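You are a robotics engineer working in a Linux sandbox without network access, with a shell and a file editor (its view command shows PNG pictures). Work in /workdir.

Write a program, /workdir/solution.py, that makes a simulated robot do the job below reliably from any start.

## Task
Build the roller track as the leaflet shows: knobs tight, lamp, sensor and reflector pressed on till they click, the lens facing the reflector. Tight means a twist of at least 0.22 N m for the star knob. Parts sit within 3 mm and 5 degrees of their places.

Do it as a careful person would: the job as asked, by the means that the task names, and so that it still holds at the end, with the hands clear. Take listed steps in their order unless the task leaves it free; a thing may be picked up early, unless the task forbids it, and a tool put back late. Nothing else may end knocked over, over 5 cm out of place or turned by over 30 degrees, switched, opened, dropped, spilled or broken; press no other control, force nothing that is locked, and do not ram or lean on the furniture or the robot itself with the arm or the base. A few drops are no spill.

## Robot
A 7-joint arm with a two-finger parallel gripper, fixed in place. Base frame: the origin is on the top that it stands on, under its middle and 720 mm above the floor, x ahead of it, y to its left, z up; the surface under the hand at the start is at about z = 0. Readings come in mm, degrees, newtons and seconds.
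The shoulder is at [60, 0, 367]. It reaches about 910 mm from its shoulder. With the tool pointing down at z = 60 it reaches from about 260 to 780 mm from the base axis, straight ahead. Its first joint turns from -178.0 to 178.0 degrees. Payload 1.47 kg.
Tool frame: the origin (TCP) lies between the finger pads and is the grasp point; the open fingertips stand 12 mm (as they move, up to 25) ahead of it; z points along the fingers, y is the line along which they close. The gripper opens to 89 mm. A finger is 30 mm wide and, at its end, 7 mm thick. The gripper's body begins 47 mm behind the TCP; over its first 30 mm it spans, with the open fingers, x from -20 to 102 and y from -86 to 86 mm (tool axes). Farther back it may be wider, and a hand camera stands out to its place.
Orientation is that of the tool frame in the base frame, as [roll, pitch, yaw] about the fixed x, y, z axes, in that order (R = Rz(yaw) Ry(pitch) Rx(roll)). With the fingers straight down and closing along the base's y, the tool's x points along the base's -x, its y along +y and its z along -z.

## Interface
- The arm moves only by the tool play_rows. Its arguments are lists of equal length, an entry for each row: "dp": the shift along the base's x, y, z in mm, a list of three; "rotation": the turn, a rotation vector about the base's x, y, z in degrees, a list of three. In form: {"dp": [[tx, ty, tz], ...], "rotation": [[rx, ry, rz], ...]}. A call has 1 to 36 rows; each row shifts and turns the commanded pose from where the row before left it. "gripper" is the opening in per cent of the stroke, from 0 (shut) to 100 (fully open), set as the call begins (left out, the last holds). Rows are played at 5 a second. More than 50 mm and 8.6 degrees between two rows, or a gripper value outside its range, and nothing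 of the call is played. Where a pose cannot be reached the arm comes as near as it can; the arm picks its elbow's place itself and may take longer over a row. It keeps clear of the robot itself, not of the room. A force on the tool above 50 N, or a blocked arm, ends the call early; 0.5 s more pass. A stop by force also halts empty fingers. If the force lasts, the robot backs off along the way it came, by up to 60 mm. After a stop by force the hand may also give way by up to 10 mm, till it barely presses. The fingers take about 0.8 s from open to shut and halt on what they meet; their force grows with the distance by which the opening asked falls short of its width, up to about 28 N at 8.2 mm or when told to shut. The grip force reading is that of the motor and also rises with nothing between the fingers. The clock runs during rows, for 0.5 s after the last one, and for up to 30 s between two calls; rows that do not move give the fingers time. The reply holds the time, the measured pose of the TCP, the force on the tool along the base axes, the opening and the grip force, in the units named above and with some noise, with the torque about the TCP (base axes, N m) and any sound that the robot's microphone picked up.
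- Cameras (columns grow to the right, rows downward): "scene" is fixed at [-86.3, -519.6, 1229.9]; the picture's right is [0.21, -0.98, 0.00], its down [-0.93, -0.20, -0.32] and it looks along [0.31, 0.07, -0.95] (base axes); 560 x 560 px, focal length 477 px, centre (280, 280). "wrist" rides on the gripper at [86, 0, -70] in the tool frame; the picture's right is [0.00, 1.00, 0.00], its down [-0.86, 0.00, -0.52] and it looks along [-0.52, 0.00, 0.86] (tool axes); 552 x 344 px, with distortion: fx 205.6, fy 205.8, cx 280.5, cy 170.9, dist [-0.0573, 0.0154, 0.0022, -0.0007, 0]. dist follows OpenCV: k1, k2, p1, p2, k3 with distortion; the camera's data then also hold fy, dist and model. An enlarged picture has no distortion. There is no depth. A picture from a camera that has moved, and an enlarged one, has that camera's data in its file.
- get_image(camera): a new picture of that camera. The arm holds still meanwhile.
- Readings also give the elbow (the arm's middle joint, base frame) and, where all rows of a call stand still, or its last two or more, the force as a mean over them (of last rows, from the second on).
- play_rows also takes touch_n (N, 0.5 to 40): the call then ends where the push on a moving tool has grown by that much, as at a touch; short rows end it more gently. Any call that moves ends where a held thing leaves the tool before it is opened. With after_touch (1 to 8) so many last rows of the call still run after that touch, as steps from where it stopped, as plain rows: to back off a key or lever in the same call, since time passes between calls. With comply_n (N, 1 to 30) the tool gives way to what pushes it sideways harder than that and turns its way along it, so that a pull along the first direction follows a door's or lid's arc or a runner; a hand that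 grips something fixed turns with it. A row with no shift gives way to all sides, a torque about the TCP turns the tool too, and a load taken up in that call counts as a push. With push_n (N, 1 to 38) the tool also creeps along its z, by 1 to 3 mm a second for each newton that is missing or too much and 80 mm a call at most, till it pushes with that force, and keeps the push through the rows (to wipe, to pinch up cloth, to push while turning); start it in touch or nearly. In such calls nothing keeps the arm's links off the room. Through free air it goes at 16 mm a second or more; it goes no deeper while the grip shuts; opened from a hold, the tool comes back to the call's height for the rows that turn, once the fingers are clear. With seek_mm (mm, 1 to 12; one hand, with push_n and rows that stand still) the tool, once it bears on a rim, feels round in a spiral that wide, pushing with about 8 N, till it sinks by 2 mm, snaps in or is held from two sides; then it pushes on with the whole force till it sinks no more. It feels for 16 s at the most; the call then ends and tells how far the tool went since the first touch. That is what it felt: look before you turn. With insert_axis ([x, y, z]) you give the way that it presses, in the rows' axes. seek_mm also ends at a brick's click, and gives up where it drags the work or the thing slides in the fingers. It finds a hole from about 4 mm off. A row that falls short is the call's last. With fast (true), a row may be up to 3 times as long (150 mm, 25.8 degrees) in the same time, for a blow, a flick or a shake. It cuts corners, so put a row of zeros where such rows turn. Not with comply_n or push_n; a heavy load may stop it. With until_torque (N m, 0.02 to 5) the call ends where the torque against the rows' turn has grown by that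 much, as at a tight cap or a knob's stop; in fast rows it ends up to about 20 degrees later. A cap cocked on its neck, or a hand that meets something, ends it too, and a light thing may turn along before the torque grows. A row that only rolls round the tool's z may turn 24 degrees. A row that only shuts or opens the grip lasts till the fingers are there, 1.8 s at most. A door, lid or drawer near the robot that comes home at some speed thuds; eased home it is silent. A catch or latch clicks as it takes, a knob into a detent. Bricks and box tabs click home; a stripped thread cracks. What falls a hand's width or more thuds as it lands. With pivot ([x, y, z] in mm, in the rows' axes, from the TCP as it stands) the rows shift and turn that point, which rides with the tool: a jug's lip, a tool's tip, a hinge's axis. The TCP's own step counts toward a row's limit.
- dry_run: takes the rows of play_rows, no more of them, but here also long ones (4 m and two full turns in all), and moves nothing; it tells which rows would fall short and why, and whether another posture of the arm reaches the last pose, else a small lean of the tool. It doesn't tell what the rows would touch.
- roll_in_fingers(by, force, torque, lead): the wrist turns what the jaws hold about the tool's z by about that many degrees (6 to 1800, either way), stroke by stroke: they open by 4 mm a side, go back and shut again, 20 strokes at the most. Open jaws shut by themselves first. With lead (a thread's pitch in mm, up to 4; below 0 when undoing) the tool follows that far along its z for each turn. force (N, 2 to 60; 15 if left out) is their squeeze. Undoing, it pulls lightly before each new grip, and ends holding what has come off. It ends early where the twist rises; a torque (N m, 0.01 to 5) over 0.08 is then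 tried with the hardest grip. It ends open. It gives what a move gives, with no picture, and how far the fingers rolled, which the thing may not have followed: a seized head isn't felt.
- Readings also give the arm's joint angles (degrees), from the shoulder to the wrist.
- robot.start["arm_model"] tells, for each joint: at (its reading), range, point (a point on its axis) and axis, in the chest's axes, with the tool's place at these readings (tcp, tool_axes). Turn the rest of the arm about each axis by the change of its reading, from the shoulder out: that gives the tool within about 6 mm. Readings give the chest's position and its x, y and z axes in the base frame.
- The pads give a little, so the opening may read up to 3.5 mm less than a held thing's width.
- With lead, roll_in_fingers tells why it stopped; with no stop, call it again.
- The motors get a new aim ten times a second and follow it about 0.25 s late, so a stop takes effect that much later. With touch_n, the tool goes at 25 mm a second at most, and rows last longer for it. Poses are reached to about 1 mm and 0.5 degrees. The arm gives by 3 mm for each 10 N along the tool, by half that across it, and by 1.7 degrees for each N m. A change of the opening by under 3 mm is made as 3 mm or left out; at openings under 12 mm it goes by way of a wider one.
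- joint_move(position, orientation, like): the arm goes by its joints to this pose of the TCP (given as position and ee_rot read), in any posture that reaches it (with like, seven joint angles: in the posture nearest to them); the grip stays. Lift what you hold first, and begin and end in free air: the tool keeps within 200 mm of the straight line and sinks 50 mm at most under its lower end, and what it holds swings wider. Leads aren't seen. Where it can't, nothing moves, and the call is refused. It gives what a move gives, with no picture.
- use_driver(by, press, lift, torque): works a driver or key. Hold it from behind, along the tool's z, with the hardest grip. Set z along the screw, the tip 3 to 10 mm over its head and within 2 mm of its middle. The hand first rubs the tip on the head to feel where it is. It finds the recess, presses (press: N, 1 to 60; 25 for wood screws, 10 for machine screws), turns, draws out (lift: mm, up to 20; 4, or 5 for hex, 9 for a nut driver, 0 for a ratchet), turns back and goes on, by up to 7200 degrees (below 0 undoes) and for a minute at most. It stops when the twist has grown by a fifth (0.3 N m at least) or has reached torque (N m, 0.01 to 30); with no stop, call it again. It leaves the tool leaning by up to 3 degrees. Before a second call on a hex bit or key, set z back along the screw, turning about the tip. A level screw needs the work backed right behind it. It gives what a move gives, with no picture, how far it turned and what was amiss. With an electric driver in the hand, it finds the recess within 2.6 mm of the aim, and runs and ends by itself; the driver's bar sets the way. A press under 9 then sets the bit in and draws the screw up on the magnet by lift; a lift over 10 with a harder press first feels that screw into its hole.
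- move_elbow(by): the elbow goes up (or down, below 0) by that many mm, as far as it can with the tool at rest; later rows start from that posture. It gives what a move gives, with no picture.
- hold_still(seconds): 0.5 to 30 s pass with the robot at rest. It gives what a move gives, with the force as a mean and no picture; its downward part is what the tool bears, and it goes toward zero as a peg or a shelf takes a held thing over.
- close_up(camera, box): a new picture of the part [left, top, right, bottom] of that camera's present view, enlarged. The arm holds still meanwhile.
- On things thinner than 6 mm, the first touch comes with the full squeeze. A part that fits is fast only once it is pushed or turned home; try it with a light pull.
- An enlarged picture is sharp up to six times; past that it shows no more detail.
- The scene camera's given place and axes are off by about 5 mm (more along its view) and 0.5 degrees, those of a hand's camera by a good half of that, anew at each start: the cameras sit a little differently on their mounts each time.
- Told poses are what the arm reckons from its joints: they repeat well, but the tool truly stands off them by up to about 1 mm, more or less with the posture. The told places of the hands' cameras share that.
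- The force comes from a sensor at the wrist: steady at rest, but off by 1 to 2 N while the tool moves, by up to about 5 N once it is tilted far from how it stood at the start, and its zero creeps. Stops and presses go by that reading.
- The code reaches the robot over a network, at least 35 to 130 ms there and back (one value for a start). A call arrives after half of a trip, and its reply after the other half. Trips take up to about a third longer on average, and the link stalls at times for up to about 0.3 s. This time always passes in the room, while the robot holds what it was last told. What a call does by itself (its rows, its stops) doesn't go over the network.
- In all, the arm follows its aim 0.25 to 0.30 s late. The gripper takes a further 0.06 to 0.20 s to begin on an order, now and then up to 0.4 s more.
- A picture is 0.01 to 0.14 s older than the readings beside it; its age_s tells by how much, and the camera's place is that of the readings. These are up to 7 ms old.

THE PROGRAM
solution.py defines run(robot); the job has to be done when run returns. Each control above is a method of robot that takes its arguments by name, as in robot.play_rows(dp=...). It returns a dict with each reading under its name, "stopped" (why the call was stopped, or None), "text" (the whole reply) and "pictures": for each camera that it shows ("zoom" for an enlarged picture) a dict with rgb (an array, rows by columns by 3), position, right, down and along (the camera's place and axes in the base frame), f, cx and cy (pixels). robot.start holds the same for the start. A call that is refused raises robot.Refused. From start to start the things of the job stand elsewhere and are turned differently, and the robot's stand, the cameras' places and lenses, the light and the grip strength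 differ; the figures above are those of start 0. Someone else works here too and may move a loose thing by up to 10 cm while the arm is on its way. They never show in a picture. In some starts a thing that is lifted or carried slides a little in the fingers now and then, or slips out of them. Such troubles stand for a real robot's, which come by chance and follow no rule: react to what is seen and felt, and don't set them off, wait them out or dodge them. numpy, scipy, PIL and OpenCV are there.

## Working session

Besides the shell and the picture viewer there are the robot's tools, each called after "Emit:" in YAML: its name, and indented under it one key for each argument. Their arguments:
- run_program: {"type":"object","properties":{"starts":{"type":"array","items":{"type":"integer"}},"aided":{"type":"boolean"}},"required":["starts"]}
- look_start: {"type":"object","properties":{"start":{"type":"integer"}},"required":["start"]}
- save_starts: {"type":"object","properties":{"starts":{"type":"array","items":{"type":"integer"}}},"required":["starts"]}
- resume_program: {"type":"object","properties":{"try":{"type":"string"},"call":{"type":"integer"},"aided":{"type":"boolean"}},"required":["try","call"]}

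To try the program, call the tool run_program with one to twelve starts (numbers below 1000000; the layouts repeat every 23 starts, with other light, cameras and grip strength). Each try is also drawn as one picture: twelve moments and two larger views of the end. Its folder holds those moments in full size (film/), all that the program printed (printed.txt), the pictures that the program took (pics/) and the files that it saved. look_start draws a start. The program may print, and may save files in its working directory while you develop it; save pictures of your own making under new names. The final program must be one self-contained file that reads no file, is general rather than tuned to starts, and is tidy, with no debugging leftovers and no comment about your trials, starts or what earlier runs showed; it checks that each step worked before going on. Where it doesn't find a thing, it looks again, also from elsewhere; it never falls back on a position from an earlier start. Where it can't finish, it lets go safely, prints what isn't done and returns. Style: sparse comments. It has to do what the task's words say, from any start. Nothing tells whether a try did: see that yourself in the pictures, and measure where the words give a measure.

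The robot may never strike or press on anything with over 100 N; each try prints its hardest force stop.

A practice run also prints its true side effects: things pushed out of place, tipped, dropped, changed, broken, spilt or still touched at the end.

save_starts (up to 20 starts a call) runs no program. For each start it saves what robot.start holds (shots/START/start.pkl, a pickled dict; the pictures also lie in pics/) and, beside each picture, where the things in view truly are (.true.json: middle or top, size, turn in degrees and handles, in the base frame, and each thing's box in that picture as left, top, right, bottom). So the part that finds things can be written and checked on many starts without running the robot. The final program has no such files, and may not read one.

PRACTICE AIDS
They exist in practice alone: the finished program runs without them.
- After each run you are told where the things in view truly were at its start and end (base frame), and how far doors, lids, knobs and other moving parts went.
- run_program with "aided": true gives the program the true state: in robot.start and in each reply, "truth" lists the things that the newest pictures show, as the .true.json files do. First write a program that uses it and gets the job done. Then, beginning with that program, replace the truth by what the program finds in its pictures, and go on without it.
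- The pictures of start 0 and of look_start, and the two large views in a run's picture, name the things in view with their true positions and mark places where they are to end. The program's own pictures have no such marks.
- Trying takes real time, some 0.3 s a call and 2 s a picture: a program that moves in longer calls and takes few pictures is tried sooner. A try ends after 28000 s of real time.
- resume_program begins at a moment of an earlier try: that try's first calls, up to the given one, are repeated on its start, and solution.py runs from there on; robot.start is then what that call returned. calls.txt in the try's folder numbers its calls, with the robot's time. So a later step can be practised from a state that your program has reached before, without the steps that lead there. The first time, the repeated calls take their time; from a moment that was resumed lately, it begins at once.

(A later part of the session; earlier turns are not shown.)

```bash
cd /workdir && ls && wc -l src/*.py && cat src/a_geo.py src/b_shapes.py
```

```text
base.py
build.py
dev.py
exp1.py
k.py
m1.py
m2.py
m3.py
mont.py
pics
runs
sh.py
shots
solution.py
src
start0
tmp
tri.py
  166 src/a_geo.py
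  130 src/b_shapes.py
  162 src/c_view.py
  153 src/e_arm.py
   13 src/z_dbg.py
  624 total
"""Builds the roller track: finds the parts with the hand camera and fits them in the leaflet's order."""
import functools
import itertools

import cv2
import numpy as np
from scipy.spatial import ConvexHull
from scipy.spatial.transform import Rotation

X, Y, Z = np.eye(3)


# ---------------------------------------------------------------- geometry (mm, degrees)

def turn(axis, degrees):
    x, y, z = axis
    c, s = np.cos(np.radians(degrees)), np.sin(np.radians(degrees))
    k = 1 - c
    return np.array([[c + x * x * k, x * y * k - z * s, x * z * k + y * s],
                     [y * x * k + z * s, c + y * y * k, y * z * k - x * s],
                     [z * x * k - y * s, z * y * k + x * s, c + z * z * k]])


def pose(p=(0, 0, 0), R=None):
    T = np.eye(4)
    T[:3, 3] = p
    if R is not None:
        T[:3, :3] = R
    return T


def flat(x, y, z=0.0, yaw=0.0):
    return pose((x, y, z), turn(Z, yaw))


def twist(v):
    return pose(v[:3], Rotation.from_rotvec(v[3:], degrees=True).as_matrix())


def rotvec(R):
    return Rotation.from_matrix(R[:3, :3]).as_rotvec(degrees=True)


def untwist(T):
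    return np.r_[T[:3, 3], rotvec(T)]


def inv(T):
    return pose(-T[:3, :3].T @ T[:3, 3], T[:3, :3].T)


def put(T, points):
    return np.asarray(points, float) @ T[:3, :3].T + T[:3, 3]


def shifted(T, by):
    return pose(T[:3, 3] + by, T[:3, :3])


def norm(v):
    return np.linalg.norm(v, axis=-1)


def unit(v):
    v = np.asarray(v, float)
    return v / (norm(v)[..., None] + 1e-12)


def wrap(degrees, period=360):
    return (degrees + period / 2) % period - period / 2


def heading(v):
    return np.degrees(np.arctan2(v[1], v[0]))


def angle(a, b):
    return np.degrees(np.arccos(np.clip(unit(a) @ unit(b), -1, 1)))


class Solid:
    """A convex piece of a thing, with its colour's name."""

    def __init__(self, points, tone=None, creases=True):
        hull = ConvexHull(points)
        self.tone = tone
        self.vertices = hull.points[hull.vertices]
        self.planes, face = np.unique(np.round(hull.equations, 6), axis=0, return_inverse=True)
        self.centre = (self.vertices.min(0) + self.vertices.max(0)) / 2
        self.radius = norm(self.vertices - self.centre).max()
        rows = [(*np.delete(hull.simplices[i], k), face[i], face[j])
                for i, near in enumerate(hull.neighbors) for k, j in enumerate(near)
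                if j > i and face[i] != face[j]]
        a, b, left, right = np.array(rows).T
        self.ends = np.stack([hull.points[a], hull.points[b]], 1)
        self.sides = np.stack([self.planes[left], self.planes[right]], 1)
        self.sharp = (np.sum(self.sides[:, 0, :3] * self.sides[:, 1, :3], 1) < 0.85) & creases

    def entry(self, eye, rays):
        """The multiple of each ray at which it enters the solid; infinite where it misses."""
        result = np.full(len(rays), np.inf)
        to_centre = self.centre - eye
        near = to_centre @ to_centre - (rays @ to_centre) ** 2 / np.sum(rays * rays, 1) < self.radius ** 2
        if near.any():
            slope = rays[near] @ self.planes[:, :3].T
            t = -(self.planes[:, :3] @ eye + self.planes[:, 3]) / np.where(slope == 0, 1e-12, slope)
            first = np.where(slope < 0, t, -np.inf).max(1)
            last = np.where(slope >= 0, t, np.inf).min(1)
            result[near] = np.where((first < last) & (last > 0), first, np.inf)
        return result


def corners(x, y, z):
    return np.array(list(itertools.product(x, y, z)), float)


def box(x, y, z, tone=None, bevel=0.0):
    if not bevel:
        return Solid(corners(x, y, z), tone)
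    full = np.array([x, y, z], float)
    inset = full + [bevel, -bevel]
    return Solid(np.vstack([corners(*np.where(np.arange(3)[:, None] == k, full, inset)) for k in range(3)]),
                 tone, creases=False)


def lathe(profile, tone=None, at=(0, 0, 0), axis=2, sides=24, creases=True):
    t = np.arange(sides) * 2 * np.pi / sides
    points = np.vstack([np.c_[r * np.cos(t), r * np.sin(t), np.full(sides, h)] for r, h in profile])
    return Solid(np.roll(points, axis + 1, 1) + at, tone, creases)


class Shape:
    """Solids, and rims of holes as (centre, radius) in faces that look up."""

    def __init__(self, solids, holes=(), contour_only=False):
        self.solids, self.holes, self.contour_only = solids, holes, contour_only
        self.vertices = np.vstack([s.vertices for s in solids])
        self.centre = (self.vertices.min(0) + self.vertices.max(0)) / 2
        self.radius = norm(self.vertices - self.centre).max()

    def entry(self, eye, rays):
        return np.min([s.entry(eye, rays) for s in self.solids], 0)

    def outline(self, eye, spacing):
        """Points on the edges seen from eye: place, direction, outward side, length, tone, and whether on the contour."""
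        rows = []
        for s in self.solids:
            front = s.sides[..., :3] @ eye + s.sides[..., 3] > 0
            keep = (front[:, 0] != front[:, 1]) | (front.all(1) & s.sharp)
            rows.append((s.ends[keep], s.sides[keep, :, :3].sum(1), ~front[keep].all(1), np.full(keep.sum(), s.tone, object)))
        for centre, radius in self.holes:
            t = np.arange(13) * np.pi / 6
            ring = centre + radius * 1.035 * np.c_[np.cos(t), np.sin(t), 0 * t]
            rows.append((np.stack([ring[:-1], ring[1:]], 1), np.tile(Z, (12, 1)), np.zeros(12, bool), np.full(12, None)))
        ends, out, rim, tone = (np.concatenate(c) for c in zip(*rows))
        span = ends[:, 1] - ends[:, 0]
        count = np.maximum(1, np.round(norm(span) / spacing)).astype(int)
        k = np.repeat(np.arange(len(ends)), count)
        share = (np.arange(len(k)) - np.repeat(np.cumsum(count) - count, count) + 0.5) / count[k]
        points = ends[k, 0] + span[k] * share[:, None]
        side = unit(np.cross(span[k], points - eye))
        side *= np.where(np.sum(side * out[k], 1) < 0, -1, 1)[:, None]
        rays = points + 0.15 * np.where(rim[k, None], side, unit(out[k])) - eye
        hit = self.entry(eye, rays)
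        seen = np.isinf(hit) if self.contour_only else hit > 1 - 0.6 / norm(rays)
        return tuple(a[seen] for a in (points, unit(span[k]), side, norm(span[k]) / count[k], tone[k], np.isinf(hit)))
# ---------------------------------------------------------------- the things and the hand

TOP = 51.0
SLOTS = 52.0 * (np.arange(6) - 2.5)
STUDS = [(u, v) for v in (86, -86) for u in (-90, 90)]
PEG_U, PIN_U, SOCKET_U, SIDE_V = 168.0, 200.0, -170.0, 86.0


def post(radius, low, high, at=(0, 0, 0), axis=2):
    return lathe([(radius * 1.03, low), (radius * 1.03, high)], at=at, axis=axis, sides=12)


def frame_shapes():
    """The frame as seen and as bumped into: x runs toward the end stop, y toward the lamp's side."""
    seen = [box((186, 214), (-58, 58), (TOP - 28, TOP), "blue"), box((-187, -167), (-58, 58), (13, 33), "blue")]
    bulk = list(seen)
    for s in (1, -1):
        wall, flange = sorted((s * 58, s * 70.3)), sorted((s * 70.3, s * 104))
        seen += [box((-190, 214), flange, (TOP - 4, TOP), "blue"), box((-190, 214), wall, (1, TOP - 10), "blue")]
        for a, b in zip([-190, *(SLOTS + 4.7)], [*(SLOTS - 4.7), 214]):
            ridge = (a + 3 * (a > -190), b - 3 * (b < 214))
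            seen.append(Solid(np.vstack([corners((a, b), wall, (TOP - 10, TOP - 4)), corners(ridge, wall, [TOP])]), "blue"))
        peg = np.vstack([corners((-5, 5), (-5, 5), (0, 12)), corners((-3.3, 3.3), (-3.3, 3.3), [15])])
        seen += [Solid(peg + [PEG_U, s * SIDE_V, TOP]),
                 lathe([(4, 0), (4, 22), (2.2, 26)], at=(PIN_U, s * 32, TOP), sides=16)]
        bulk += [box((-190, 214), wall, (0, TOP)), box((-190, 214), flange, (TOP - 4, TOP)),
                 box((-190, 214), sorted((s * 70, s * 97)), (0, 4)),
                 post(7, 0, 15, (PEG_U, s * SIDE_V, TOP)), post(4, 0, 26, (PIN_U, s * 32, TOP))]
    seen += [lathe([(3, 0), (3, 14.5), (2, 16)], at=(u, v, TOP), sides=16) for u, v in STUDS]
    seen.append(lathe([(8, 0), (8, 9), (6, 12)], at=(SOCKET_U, SIDE_V, TOP), creases=False))
    bulk += [post(3, 0, 16, (u, v, TOP)) for u, v in STUDS] + [post(8, 0, 12, (SOCKET_U, SIDE_V, TOP))]
    return Shape(seen), Shape(bulk)


def roller_shape(tone):
    return Shape([lathe([(13, -55), (15, -53), (15, 53), (13, 55)], tone, axis=0, sides=32, creases=False),
                  lathe([(3.9, -67), (3.9, 67)], "steel", axis=0, sides=16, creases=False)])


def knob_shape():
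    solids = [lathe([(8, 0), (8, 22)], "black", creases=False)]
    for lobe in range(6):
        t = np.radians(np.linspace(-30, 30, 7) + 60 * lobe)
        r = 15 + 2 * np.cos(6 * t)
        rings = [np.c_[np.r_[0, (r - b) * np.cos(t)], np.r_[0, (r - b) * np.sin(t)], np.full(8, h)]
                 for b, h in ((0.7, 22), (0, 23), (0, 33.5), (1.2, 35))]
        solids.append(Solid(np.vstack(rings), "black", creases=False))
    return Shape(solids, contour_only=True)


def lamp_shape():
    t = np.radians(np.linspace(0, 84, 7))
    dome = [(15, 16), *zip(15 * np.cos(t), 36 + 15 * np.sin(t))]
    return Shape([lathe([(16, 0), (16, 16)], "black", creases=False), lathe(dome, "orange", creases=False)])


FRAME, FRAME_BULK = frame_shapes()
ROLLER_BULK = Shape([post(15, -55, 55, axis=0), post(4, -67, 67, axis=0)])
SHAPES = {
    "steel roller": roller_shape("steel"),
    "brake roller": roller_shape("black"),
    "guide rail": Shape([box((-145, 145), (-18, 22), (0, 3), "yellow"), box((-145, 145), (-22, -18), (0, 22), "yellow")],
                        [(np.array([u, 6, 3]), 4) for u in (-90, 90)]),
    "star knob": knob_shape(),
    "end stop": Shape([box((-50, 50), (-12, 12), (0, 45), "red")], [(np.array([u, 0, 45]), 4.7) for u in (-32, 32)]),
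    "reflector": Shape([box((-11, 11), (-11, 11), (0, 17), "white"), box((-11, 11), (-11, 11), (17, 21.5), "white", 1),
                        box((-15, 15), (-4, 4), (22, 54), "white", 1), box((-12, 12), (3, 4.8), (26, 51), "red")]),
    "light sensor": Shape([box((-11, 11), (-11, 11), (0, 17), "green"), box((-11, 11), (-11, 11), (17, 50), "green", 1.2),
                           lathe([(8, 11), (8, 19), (7, 20)], "black", (0, 0, 38), 1, creases=False),
                           lathe([(4, -11), (4, -16)], "steel", (0, 0, 29), 1, 16, creases=False)]),
    "signal lamp": lamp_shape(),
}
BULKS = {
    "steel roller": ROLLER_BULK,
    "brake roller": ROLLER_BULK,
    "guide rail": SHAPES["guide rail"],
    "star knob": Shape([post(8, 0, 22), post(16.5, 22, 35)]),
    "end stop": SHAPES["end stop"],
    "reflector": Shape([box((-11, 11), (-11, 11), (0, 21.5)), box((-15, 15), (-4, 4.8), (21.5, 54))]),
    "light sensor": Shape([box((-11, 11), (-11, 11), (0, 50)), box((-8, 8), (-16, 21), (25, 46))]),
    "signal lamp": Shape([post(16, 0, 16), post(15, 16, 51)]),
}

LEAFLET = Shape([Solid([(x, y, z) for x in (-210, 210) for y, z in ((0, 0), (135, 265), (138, 264), (4, 0))], "white")])
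LEAFLET_BULK = Shape([Solid([(x, y, z) for x in (-212, 212) for y, z in ((-2, 0), (133, 268), (140, 268), (197, 0))])])
TRAY = Shape([box((-134, 134), (-95, 95), (0, 6))])
TRAY_BULK = Shape(TRAY.solids + [box((x - 5, x + 5), (y - 19, y + 19), (6, 13))
                                 for x in (-120, -36, 36, 120) for y in (-62, 0, 62)])
STAND = Shape([box((-140, 140), (-128, 224), (68, 100)), post(118, 0, 68, (0, 40, 0)), post(62, 100, 440, (60, 0, 0)),
               post(40, 100, 1200, (-105, 165, 0))])
STROKE = 89.0


def tip_depth(width):
    """How far the fingertips stand ahead of the TCP at an opening."""
    return np.sqrt(55 ** 2 - (width / 2 - 9) ** 2) - 30


def finger_solids(width, grow=0.0):
    h, tip, solids = width / 2, tip_depth(width), []
    for s in (1, -1):
        for half, outline in ((15, [(0, 0), (7, 0), (7, -17), (0, -17)]),
                              (15, [(0, -17), (11, -17), (11, -39), (0, -39)]),
                              (17, [(0, -39), (15, -39), (29, -57), (32, -70), (0, -70)]),
                              (8, [(20, -57), (30, -57), (42, -74), (42, -88), (20, -100)])):
            solids.append(Solid([(x, s * (h + y + (grow if y else -grow)), tip + z + grow * (z > -50))
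                                 for x in (-half - grow, half + grow) for y, z in outline]))
    return solids


PALM = Solid(np.vstack([corners((-23, 23), (-51, 51), [-47]), corners((-37, 37), (-50, 50), (-110, -150))]))
HAND_SOLIDS = [PALM, box((-58, -30), (-19, 19), (-122, -68)), box((70, 108), (-18, 18), (-100, -57)),
               Solid(np.vstack([corners([30], (-8, 8), (-122, -102)), corners([80], (-8, 8), (-98, -78))])),
               post(45, -250, -150)]


@functools.lru_cache(maxsize=None)
def finger_shape(width):
    return Shape(finger_solids(width, 1.2) + [PALM])


def skin(solids, spacing):
    """Points on the solids' corners and edges, and across their larger faces."""
    points = []
    for s in solids:
        pairs = [(a, b) for a, b in itertools.combinations(s.vertices, 2)
                 if np.abs(s.planes[:, :3] @ (a + b) / 2 + s.planes[:, 3]).min() < 1e-3]
        points += [np.linspace(a, b, int(norm(b - a) / spacing) + 2) for a, b in pairs]
    points = np.vstack(points)
    return points[np.unique(np.round(points / (0.6 * spacing)), axis=0, return_index=True)[1]]
```

```bash
cd /workdir && cat src/c_view.py src/e_arm.py src/z_dbg.py exp1.py build.py dev.py sh.py
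```

```text
# ---------------------------------------------------------------- pictures and pose fitting

class View:
    """An undistorted picture with its camera; mount is the correction to the camera's told place."""

    def __init__(self, picture, mount=None, tool=None, width=None):
        self.rgb = picture["rgb"]
        self.f = picture["f"]
        self.middle = np.array([picture["cx"], picture["cy"]]) - 0.5
        self.size = np.array(self.rgb.shape[1::-1])
        u, _, vt = np.linalg.svd(np.array([picture[k] for k in ("right", "down", "along")], float).T)
        self.told = pose(picture["position"], u @ vt)
        self.mount = np.eye(4) if mount is None else mount
        self.tool, self.width = tool, width
        self.colour = None

    @property
    def T(self):
        return self.told @ self.mount

    @property
    def eye(self):
        return self.T[:3, 3]

    def project(self, points):
        c = put(inv(self.T), points)
        return self.middle + self.f * c[..., :2] / np.maximum(c[..., 2:], 1e-3)

    def rays(self, pixels):
        xy = (np.asarray(pixels, float) - self.middle) / self.f
        return np.concatenate([xy, np.ones_like(xy[..., :1])], -1) @ self.T[:3, :3].T

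    def on_level(self, pixels, z):
        rays = self.rays(pixels)
        return self.eye + rays * ((z - self.eye[2]) / np.minimum(rays[..., 2:], -1e-3))

    def inside(self, pixels, margin=0):
        return np.all((pixels >= margin) & (pixels <= self.size - 1 - margin), -1)

    def hidden(self, points, blockers):
        result = np.zeros(len(points), bool)
        if self.tool is not None:
            blockers = [*blockers, (finger_shape(self.width), self.tool)]
        for shape, T in blockers:
            eye = put(inv(T), self.eye)
            rays = put(inv(T), points) - eye
            result |= shape.entry(eye, rays) < 1 - 1.5 / norm(rays)
        return result

    def sample(self, pixels):
        """Brightness and two colour differences, all as logarithms."""
        if self.colour is None:
            r, g, b = np.moveaxis(np.log(cv2.GaussianBlur(self.rgb.astype("f4"), (0, 0), 0.8) + 10), 2, 0)
            self.colour = np.dstack([(r + g + b) / 3, r - g, b - g])
        p = pixels.astype("f4")
        return cv2.remap(self.colour, p[..., 0], p[..., 1], cv2.INTER_LINEAR, borderMode=cv2.BORDER_REPLICATE)


class Edges:
    """For points on a shape's edges: the edges that a picture shows near them, as offsets along the normal."""

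    def __init__(self, view, shape, T, reach, blockers=(), spacing=7, pick=None):
        self.view = view
        eye = put(inv(T), view.eye)
        depth = max(norm(eye - shape.centre), 60)
        points, along, side, length, tone, contour = shape.outline(eye, spacing * depth / view.f)
        world = put(T, points)
        keep = view.inside(view.project(world), 3) & (put(inv(view.T), world)[:, 2] > 30)
        if pick is not None:
            keep &= pick(points, tone, contour)
        keep[keep] = ~view.hidden(world[keep], blockers)
        self.count = int(keep.sum())
        if self.count < 6:
            self.count = 0
            return
        self.points, self.tone, self.contour, world = points[keep], tone[keep], contour[keep], world[keep]
        self.start = view.project(world)
        tangent = view.project(world + 0.1 * along[keep] @ T[:3, :3].T) - self.start
        self.weight = np.minimum(norm(tangent) * 10 * length[keep] / spacing, 1.5)
        tangent = unit(tangent)
        self.normal = tangent[:, ::-1] * [1, -1]
        outward = view.project(world + 0.1 * side[keep] @ T[:3, :3].T) - self.start
        self.normal *= np.where(np.sum(self.normal * outward, 1) < 0, -1, 1)[:, None]
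        self.scale = view.f / put(inv(view.T), world)[:, 2]
        half = int(np.clip(reach * np.median(self.scale), 4, 70)) + 3
        steps = np.arange(-half, half + 1.0)
        line = self.start[:, None] + steps[:, None] * self.normal[:, None]
        profile = np.mean([view.sample(line + k * tangent[:, None]) for k in (-2, 0, 2)], 0)
        change = norm((profile[:, 2:] - profile[:, :-2]) * [1, 1.5, 1.5])
        before, here, after = change[:, :-2], change[:, 1:-1], change[:, 2:]
        strength = here ** 2 / (here ** 2 + 0.07 ** 2) * ((here >= before) & (here > after))
        strength *= view.inside(line[:, 2:-2], 1) * self.likeness(profile)
        offset = steps[2:-2] + 0.5 * (before - after) / np.minimum(before - 2 * here + after, -1e-6)
        best = np.argsort(-strength, 1)[:, :6]
        self.strength = np.take_along_axis(strength, best, 1)
        self.offset = np.where(self.strength > 0, np.take_along_axis(offset, best, 1), 0)

    def likeness(self, profile):
        """On the contour, favours steps from the thing's own colour to another."""
        result = np.full((self.count, profile.shape[1] - 4), 0.6)
        for tone in set(self.tone[self.contour]) & set(TONES):
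            rows = self.contour & (self.tone == tone)
            own = np.pad(TONES[tone](*np.moveaxis(profile[rows] - self.view.table, -1, 0)), ((0, 0), (1, 1)), "edge")
            result[rows] = 0.1 + 0.9 * own[:, :-6] * (1 - 0.75 * own[:, 6:])
        return result

    def moved(self, T):
        return np.sum((self.view.project(put(T, self.points)) - self.start) * self.normal, 1)

    def pull(self, T, blur):
        """How far each point is from its likeliest edge (px), and how sure that is."""
        gap = self.offset - self.moved(T)[:, None]
        sigma = np.maximum(blur * self.scale, 0.9)
        odds = self.strength * np.exp(-0.5 * (gap / sigma[:, None]) ** 2)
        total = odds.sum(1)
        return (odds * gap).sum(1) / (total + 1e-9), total / (total + 0.15) * self.weight, sigma

    def support(self, T, within=0.5):
        gap = np.abs(self.offset - self.moved(T)[:, None])
        near = (gap < np.maximum(within * self.scale, 1.2)[:, None]) & (self.strength > 0.12)
        return np.sum(near.any(1) * self.weight), self.weight.sum()


def refine(edges_of, pose_of, x, spread, reach, rounds=3):
    """Fits the parameters x, each held to zero by its spread; pose_of(x) gives the pose and sets any camera correction."""
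    x, spread = np.array(x, float), np.array(spread, float)
    free = np.flatnonzero(spread > 0)
    blurs = np.geomspace(reach / 2, 0.25, rounds * 4).reshape(rounds, 4)
    sets, H = [], np.diag(1 / spread[free] ** 2)
    for row in blurs:
        sets = [e for e in edges_of(pose_of(x), max(2.5 * row[0], 1.5)) if e.count]
        if not sets:
            break
        for blur in row:
            T = pose_of(x)
            gap, sure, sigma = (np.concatenate(c) for c in zip(*[e.pull(T, blur) for e in sets]))
            base = np.concatenate([e.moved(T) for e in sets])
            J = np.empty((len(base), len(free)))
            for column, k in enumerate(free):
                T = pose_of(x + 0.01 * (np.arange(len(x)) == k))
                J[:, column] = (np.concatenate([e.moved(T) for e in sets]) - base) / 0.01
            weighted = J.T * (sure / sigma ** 2)
            H = weighted @ J + np.diag(1 / spread[free] ** 2)
            x[free] += np.linalg.solve(H, weighted @ gap - x[free] / spread[free] ** 2)
    T = pose_of(x)
    found, total = np.sum([e.support(T) for e in sets] + [(0, 1e-6)], 0)
    return x, found / total, total


def fit(views, shape, T, spread, reach, blockers=(), about=None, rounds=3):
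    """Refines a pose. The spreads are along and about the axes of the pose 'about' (default: level, at the shape's middle)."""
    about = pose(put(T, shape.centre)) if about is None else about
    rest = inv(about) @ T

    def pose_of(x):
        return about @ twist(x) @ rest

    def edges_of(now, within):
        return [Edges(v, shape, now, within, blockers) for v in views]

    x, quality, amount = refine(edges_of, pose_of, np.zeros(6), spread, reach, rounds)
    return pose_of(x), quality, amount
# ---------------------------------------------------------------- the arm

DOWN = np.diag([1.0, -1.0, -1.0])
CAMERA = pose((86, 0, -70), np.array([[0, 1, 0], [-0.856, 0, -0.517], [-0.517, 0, 0.856]]).T)
STILL = [0.0, 0.0, 0.0]


class Kinematics:
    """The arm's joints, with the elbow kept upright."""

    def __init__(self, start):
        model = start["arm_model"]
        chest = pose(start["chest position"], np.array(start["chest axes"]).T)
        self.at = np.array(model["at"])
        self.points = put(chest, model["point"])
        self.axes = unit(np.array(model["axis"]) @ chest[:3, :3].T)
        self.tool = chest @ pose(model["tcp"], np.array(model["tool_axes"]).T)
        self.limits = np.array(model["range"]) + np.outer([5, 5, 5, 4, 20, 5, 12], [1, -1])
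        self.limits[3, 0] = 24
        self.shoulder = self.points[1]

    def forward(self, q):
        R, t, points, axes = np.eye(3), np.zeros(3), np.empty((7, 3)), np.empty((7, 3))
        for k in range(7):
            points[k], axes[k] = R @ self.points[k] + t, R @ self.axes[k]
            R = R @ turn(self.axes[k], q[k] - self.at[k])
            t = points[k] - R @ self.points[k]
        return pose(t, R) @ self.tool, points, axes

    def may_reach(self, T):
        wrist = T[:3, 3] - 247 * T[:3, 2] - self.shoulder
        return norm(wrist - 76 * unit(wrist - (wrist @ T[:3, 2]) * T[:3, 2])) < 655

    def solve(self, T, seed=None):
        """The joint angles for a pose, or None."""
        if seed is None:
            wrist = T[:3, 3] - 247 * T[:3, 2] - self.shoulder
            bend = np.degrees(np.arccos(np.clip((norm(wrist) - 76) / 660, 0.2, 0.97)))
            lift = 85 - bend - np.degrees(np.arcsin(unit(wrist)[2]))
            spin = wrap(heading(wrist) - heading(T[:3, 0]))
            q = np.array([heading(wrist), lift, 0, 2 * bend + 10, 0, max(170 - lift - 2 * bend, 25), spin])
        else:
            q = np.array(seed, float)
        for _ in range(25):
            now, points, axes = self.forward(q)
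            R = T[:3, :3] @ now[:3, :3].T
            error = np.r_[(T[:3, 3] - now[:3, 3]) / 300, (R - R.T)[[2, 0, 1], [1, 2, 0]] / 2]
            if np.abs(error).max() < 1e-3:
                if seed is None:
                    q[6] = wrap(q[6])
                return q if np.all((q > self.limits[:, 0]) & (q < self.limits[:, 1])) and np.trace(R) > 2 else None
            J = np.r_[np.cross(axes, now[:3, 3] - points).T / 300, axes.T]
            J[:, 2] *= 0.15
            step = J.T @ np.linalg.solve(J @ J.T + 1e-4 * np.eye(6), error)
            step[2] *= 0.15
            q += np.degrees(step) * min(1, 0.4 / np.abs(step).max())
        return None

    def polar(self, T, roll):
        """Bearing, radius, height, lean (two angles) and the spin nearest to the last joint's angle."""
        p = T[:3, 3] - self.shoulder * [1, 1, 0]
        R = turn(Z, -heading(p)) @ T[:3, :3]
        lean = unit(np.cross(-Z, R[:, 2])) * angle(-Z, R[:, 2])
        spin = -heading(Rotation.from_rotvec(-lean, degrees=True).apply(R[:, 0]))
        return np.array([heading(p), norm(p[:2]), p[2], lean[0], lean[1], roll + wrap(spin - roll)])

    def from_polar(self, bearing, radius, height, lean_x, lean_y, spin):
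        lean = Rotation.from_rotvec([lean_x, lean_y, 0], degrees=True).as_matrix()
        return flat(*self.shoulder[:2], 0, bearing) @ pose((radius, 0, height), lean @ turn(Z, -spin) @ DOWN)


def between(A, B, share):
    R = Rotation.from_rotvec(rotvec(B @ inv(A)) * share, degrees=True).as_matrix()
    return pose(A[:3, 3] + share * (B[:3, 3] - A[:3, 3]), R @ A[:3, :3])


def row_count(A, B, step):
    return max(norm(B[:3, 3] - A[:3, 3]) / step, norm(rotvec(B @ inv(A))) / 8.0)


class Arm:
    def __init__(self, robot):
        self.robot = robot
        self.state = robot.start
        self.kin = Kinematics(robot.start)
        self.mount = np.eye(4)
        self.table = np.zeros(3)

    @property
    def T(self):
        return pose(self.state["position"], Rotation.from_euler("xyz", self.state["ee_rot"], degrees=True).as_matrix())

    @property
    def joints(self):
        return np.array(self.state["joint angles"])

    @property
    def width(self):
        return self.state["grip_width"]

    @property
    def force(self):
        return np.array(self.state.get("mean force", self.state["contact_force"]), float)

    def call(self, name, **arguments):
        self.state = getattr(self.robot, name)(**arguments)
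        trace(self, name, arguments)
        return self.state["stopped"]

    def rows(self, shifts, turns=None, opening=None, **options):
        """Plays rows, in as many calls as they need; gives the reason of a stop."""
        shifts = np.array(shifts, float).reshape(-1, 3)
        turns = np.zeros_like(shifts) if turns is None else np.array(turns, float)
        if opening is not None:
            options["gripper"] = float(np.clip(100 * opening / STROKE, 0, 100))
        for k in np.array_split(np.arange(len(shifts)), (len(shifts) + 35) // 36):
            if self.call("play_rows", dp=shifts[k].tolist(), rotation=turns[k].tolist(), **options):
                break
        return self.state["stopped"]

    def steps(self, path, step, start=None):
        """Rows along the poses, starting and ending gently."""
        path = [self.T if start is None else start, *path]
        marks = np.cumsum([0] + [row_count(a, b, step) + 1e-6 for a, b in zip(path, path[1:])])
        count = int(np.ceil(marks[-1]))
        pace = np.ones(count) if count < 3 else np.r_[0.4, np.ones(count), 0.4]
        poses = [path[0]]
        for mark in np.cumsum(pace) / pace.sum() * marks[-1]:
            k = min(np.searchsorted(marks, mark), len(path) - 1)
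            poses.append(between(path[k - 1], path[k], (mark - marks[k - 1]) / (marks[k] - marks[k - 1])))
        return ([b[:3, 3] - a[:3, 3] for a, b in zip(poses, poses[1:])],
                [rotvec(b @ inv(a)) for a, b in zip(poses, poses[1:])])

    def follow(self, path, step=40, **options):
        return self.rows(*self.steps(path, step), **options)

    def grip(self, opening):
        self.rows([STILL], opening=opening)

    def wait(self, seconds=0.5):
        self.call("hold_still", seconds=seconds)

    def reposture(self, T):
        q = self.kin.solve(T)
        self.call("joint_move", position=T[:3, 3].tolist(), like=q.tolist(),
                  orientation=Rotation.from_matrix(T[:3, :3]).as_euler("xyz", degrees=True).tolist())

    def picture(self, box):
        picture = self.robot.close_up(camera="wrist", box=[int(b) for b in box])["pictures"]["zoom"]
        view = View(picture, self.mount, self.T, round(self.width))
        view.table = self.table
        record(picture, self)
        return view
import pickle, time
SHOTS = []
def record(picture, arm):
    p = dict(picture); p['tool'] = arm.T; p['width'] = round(arm.width); p['mount'] = arm.mount; p['table'] = arm.table; p['t'] = arm.state['t']
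    SHOTS.append(p)
def trace(arm, name, a):
    r = arm.state
    o = {k: (round(v, 1) if isinstance(v, float) else v) for k, v in a.items() if k not in ('dp', 'rotation', 'like', 'position', 'orientation')}
    d = np.round(np.sum(a['dp'], 0), 1).tolist() if 'dp' in a else ''
    extra = {k: v for k, v in r.items() if k not in ('stopped', 'text', 't', 'position', 'ee_rot', 'contact_force', 'torque', 'grip_width', 'gripper_force', 'joint angles', 'elbow', "joints allow a turn about the tool's z of", 'chest position', 'chest axes', 'truth', 'pictures', 'mean force')}
    print(f"    . {r['t']} {name[:5]} {d} {o} p{r['position']} r{r['ee_rot']} F{r.get('mean force', r['contact_force'])} T{r['torque']} w{r['grip_width']}/{r['gripper_force']} q{np.round(r['joint angles']).astype(int).tolist()} {r['stopped'] or ''} {extra or ''}")
def dump():
    pickle.dump(SHOTS, open('shots.pkl', 'wb'))
def run(robot):
    arm = Arm(robot); kin = arm.kin
    v = View(robot.start['pictures']['scene']); c = v.rgb.astype(float)
    m = (c[..., 2] > 1.5 * c[..., 0] + 10)
    P = v.on_level(np.argwhere(m)[:, ::-1], 45); b = heading(np.median(P, 0) - kin.shoulder); print(np.median(P, 0), b)
    arm.follow([shifted(arm.T, Z * (400 - arm.T[2, 3]))], opening=89)
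    stops = [(b + d, 450, 380, 0, 0, 90) for d in (75, 45, 15, -15, -42)]
    stops += [(b + d, 450, 380, 0, 0, -90) for d in (-45, -15, 15, 45, 75)]
    last = None
    for s in stops:
        s = np.array(s, float)
        if last is None: arm.reposture(kin.from_polar(*s))
        else: arm.follow([kin.from_polar(*x) for x in np.linspace(last, s, 12)[1:]])
        last = s
        arm.wait()
        arm.picture((0, 0, 320, 200)); arm.picture((232, 0, 552, 200))
    dump()
import sys,glob
files=[f for f in sorted(glob.glob('/workdir/src/*.py'))]+sys.argv[1:]
open('/workdir/solution.py','w').write('\n\n'.join(open(f).read() for f in files))
import glob,pickle,numpy as np,cv2
from sh import sheet
np.set_printoptions(precision=2,suppress=True,linewidth=170)
def source(): return '\n\n'.join(open(f).read() for f in sorted(glob.glob('/workdir/src/*.py')))
def load(r): return pickle.load(open(glob.glob(f'/workdir/runs/{r}*/shots.pkl')[0],'rb'))
for f in sorted(glob.glob('/workdir/src/*.py')): exec(compile(open(f).read(),f,'exec'))
def draw(v,items,k=1,blockers=()):
    im=cv2.resize(v.rgb,None,fx=k,fy=k,interpolation=cv2.INTER_CUBIC).copy()
    for shape,T in items:
        eye=put(inv(T),v.eye); P,_,_,_,_,con=shape.outline(eye,5*norm(eye-shape.centre)/v.f/k); P=put(T,P)
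        ok=~v.hidden(P,blockers)&(put(inv(v.T),P)[:,2]>20); uv=(v.project(P[ok])+.5)*k-.5
        for (a,b),c in zip(uv,con[ok]):
            if 0<=a<im.shape[1] and 0<=b<im.shape[0]: cv2.circle(im,(int(a*16),int(b*16)),12,(0,255,0) if c else (255,0,255),-1,cv2.LINE_AA,4)
    return im
import sys,pickle,cv2,numpy as np
def sheet(ims,out,cols=4,scale=.75,labels=None):
    ims=[cv2.resize(i,None,fx=scale,fy=scale,interpolation=cv2.INTER_AREA if scale<1 else cv2.INTER_CUBIC) for i in ims]
    w=max(i.shape[1] for i in ims);h=max(i.shape[0] for i in ims);rows=(len(ims)+cols-1)//cols
    M=np.zeros((h*rows,w*cols,3),np.uint8)
    for k,i in enumerate(ims):
        i=np.ascontiguousarray(i)
        if labels is not None: cv2.putText(i,str(labels[k]),(3,16),0,.55,(255,255,0),2)
        M[(k//cols)*h:(k//cols)*h+i.shape[0],(k%cols)*w:(k%cols)*w+i.shape[1]]=i
    cv2.imwrite(out,M[...,::-1])
if __name__=='__main__':
    S=pickle.load(open(sys.argv[1]+'/shots.pkl','rb')); idx=list(eval(sys.argv[2])); idx=[i for i in idx if i<len(S)]
    sheet([S[i]['rgb'] for i in idx],'tmp/a.png',int(sys.argv[3]),float(sys.argv[4]),idx)
```

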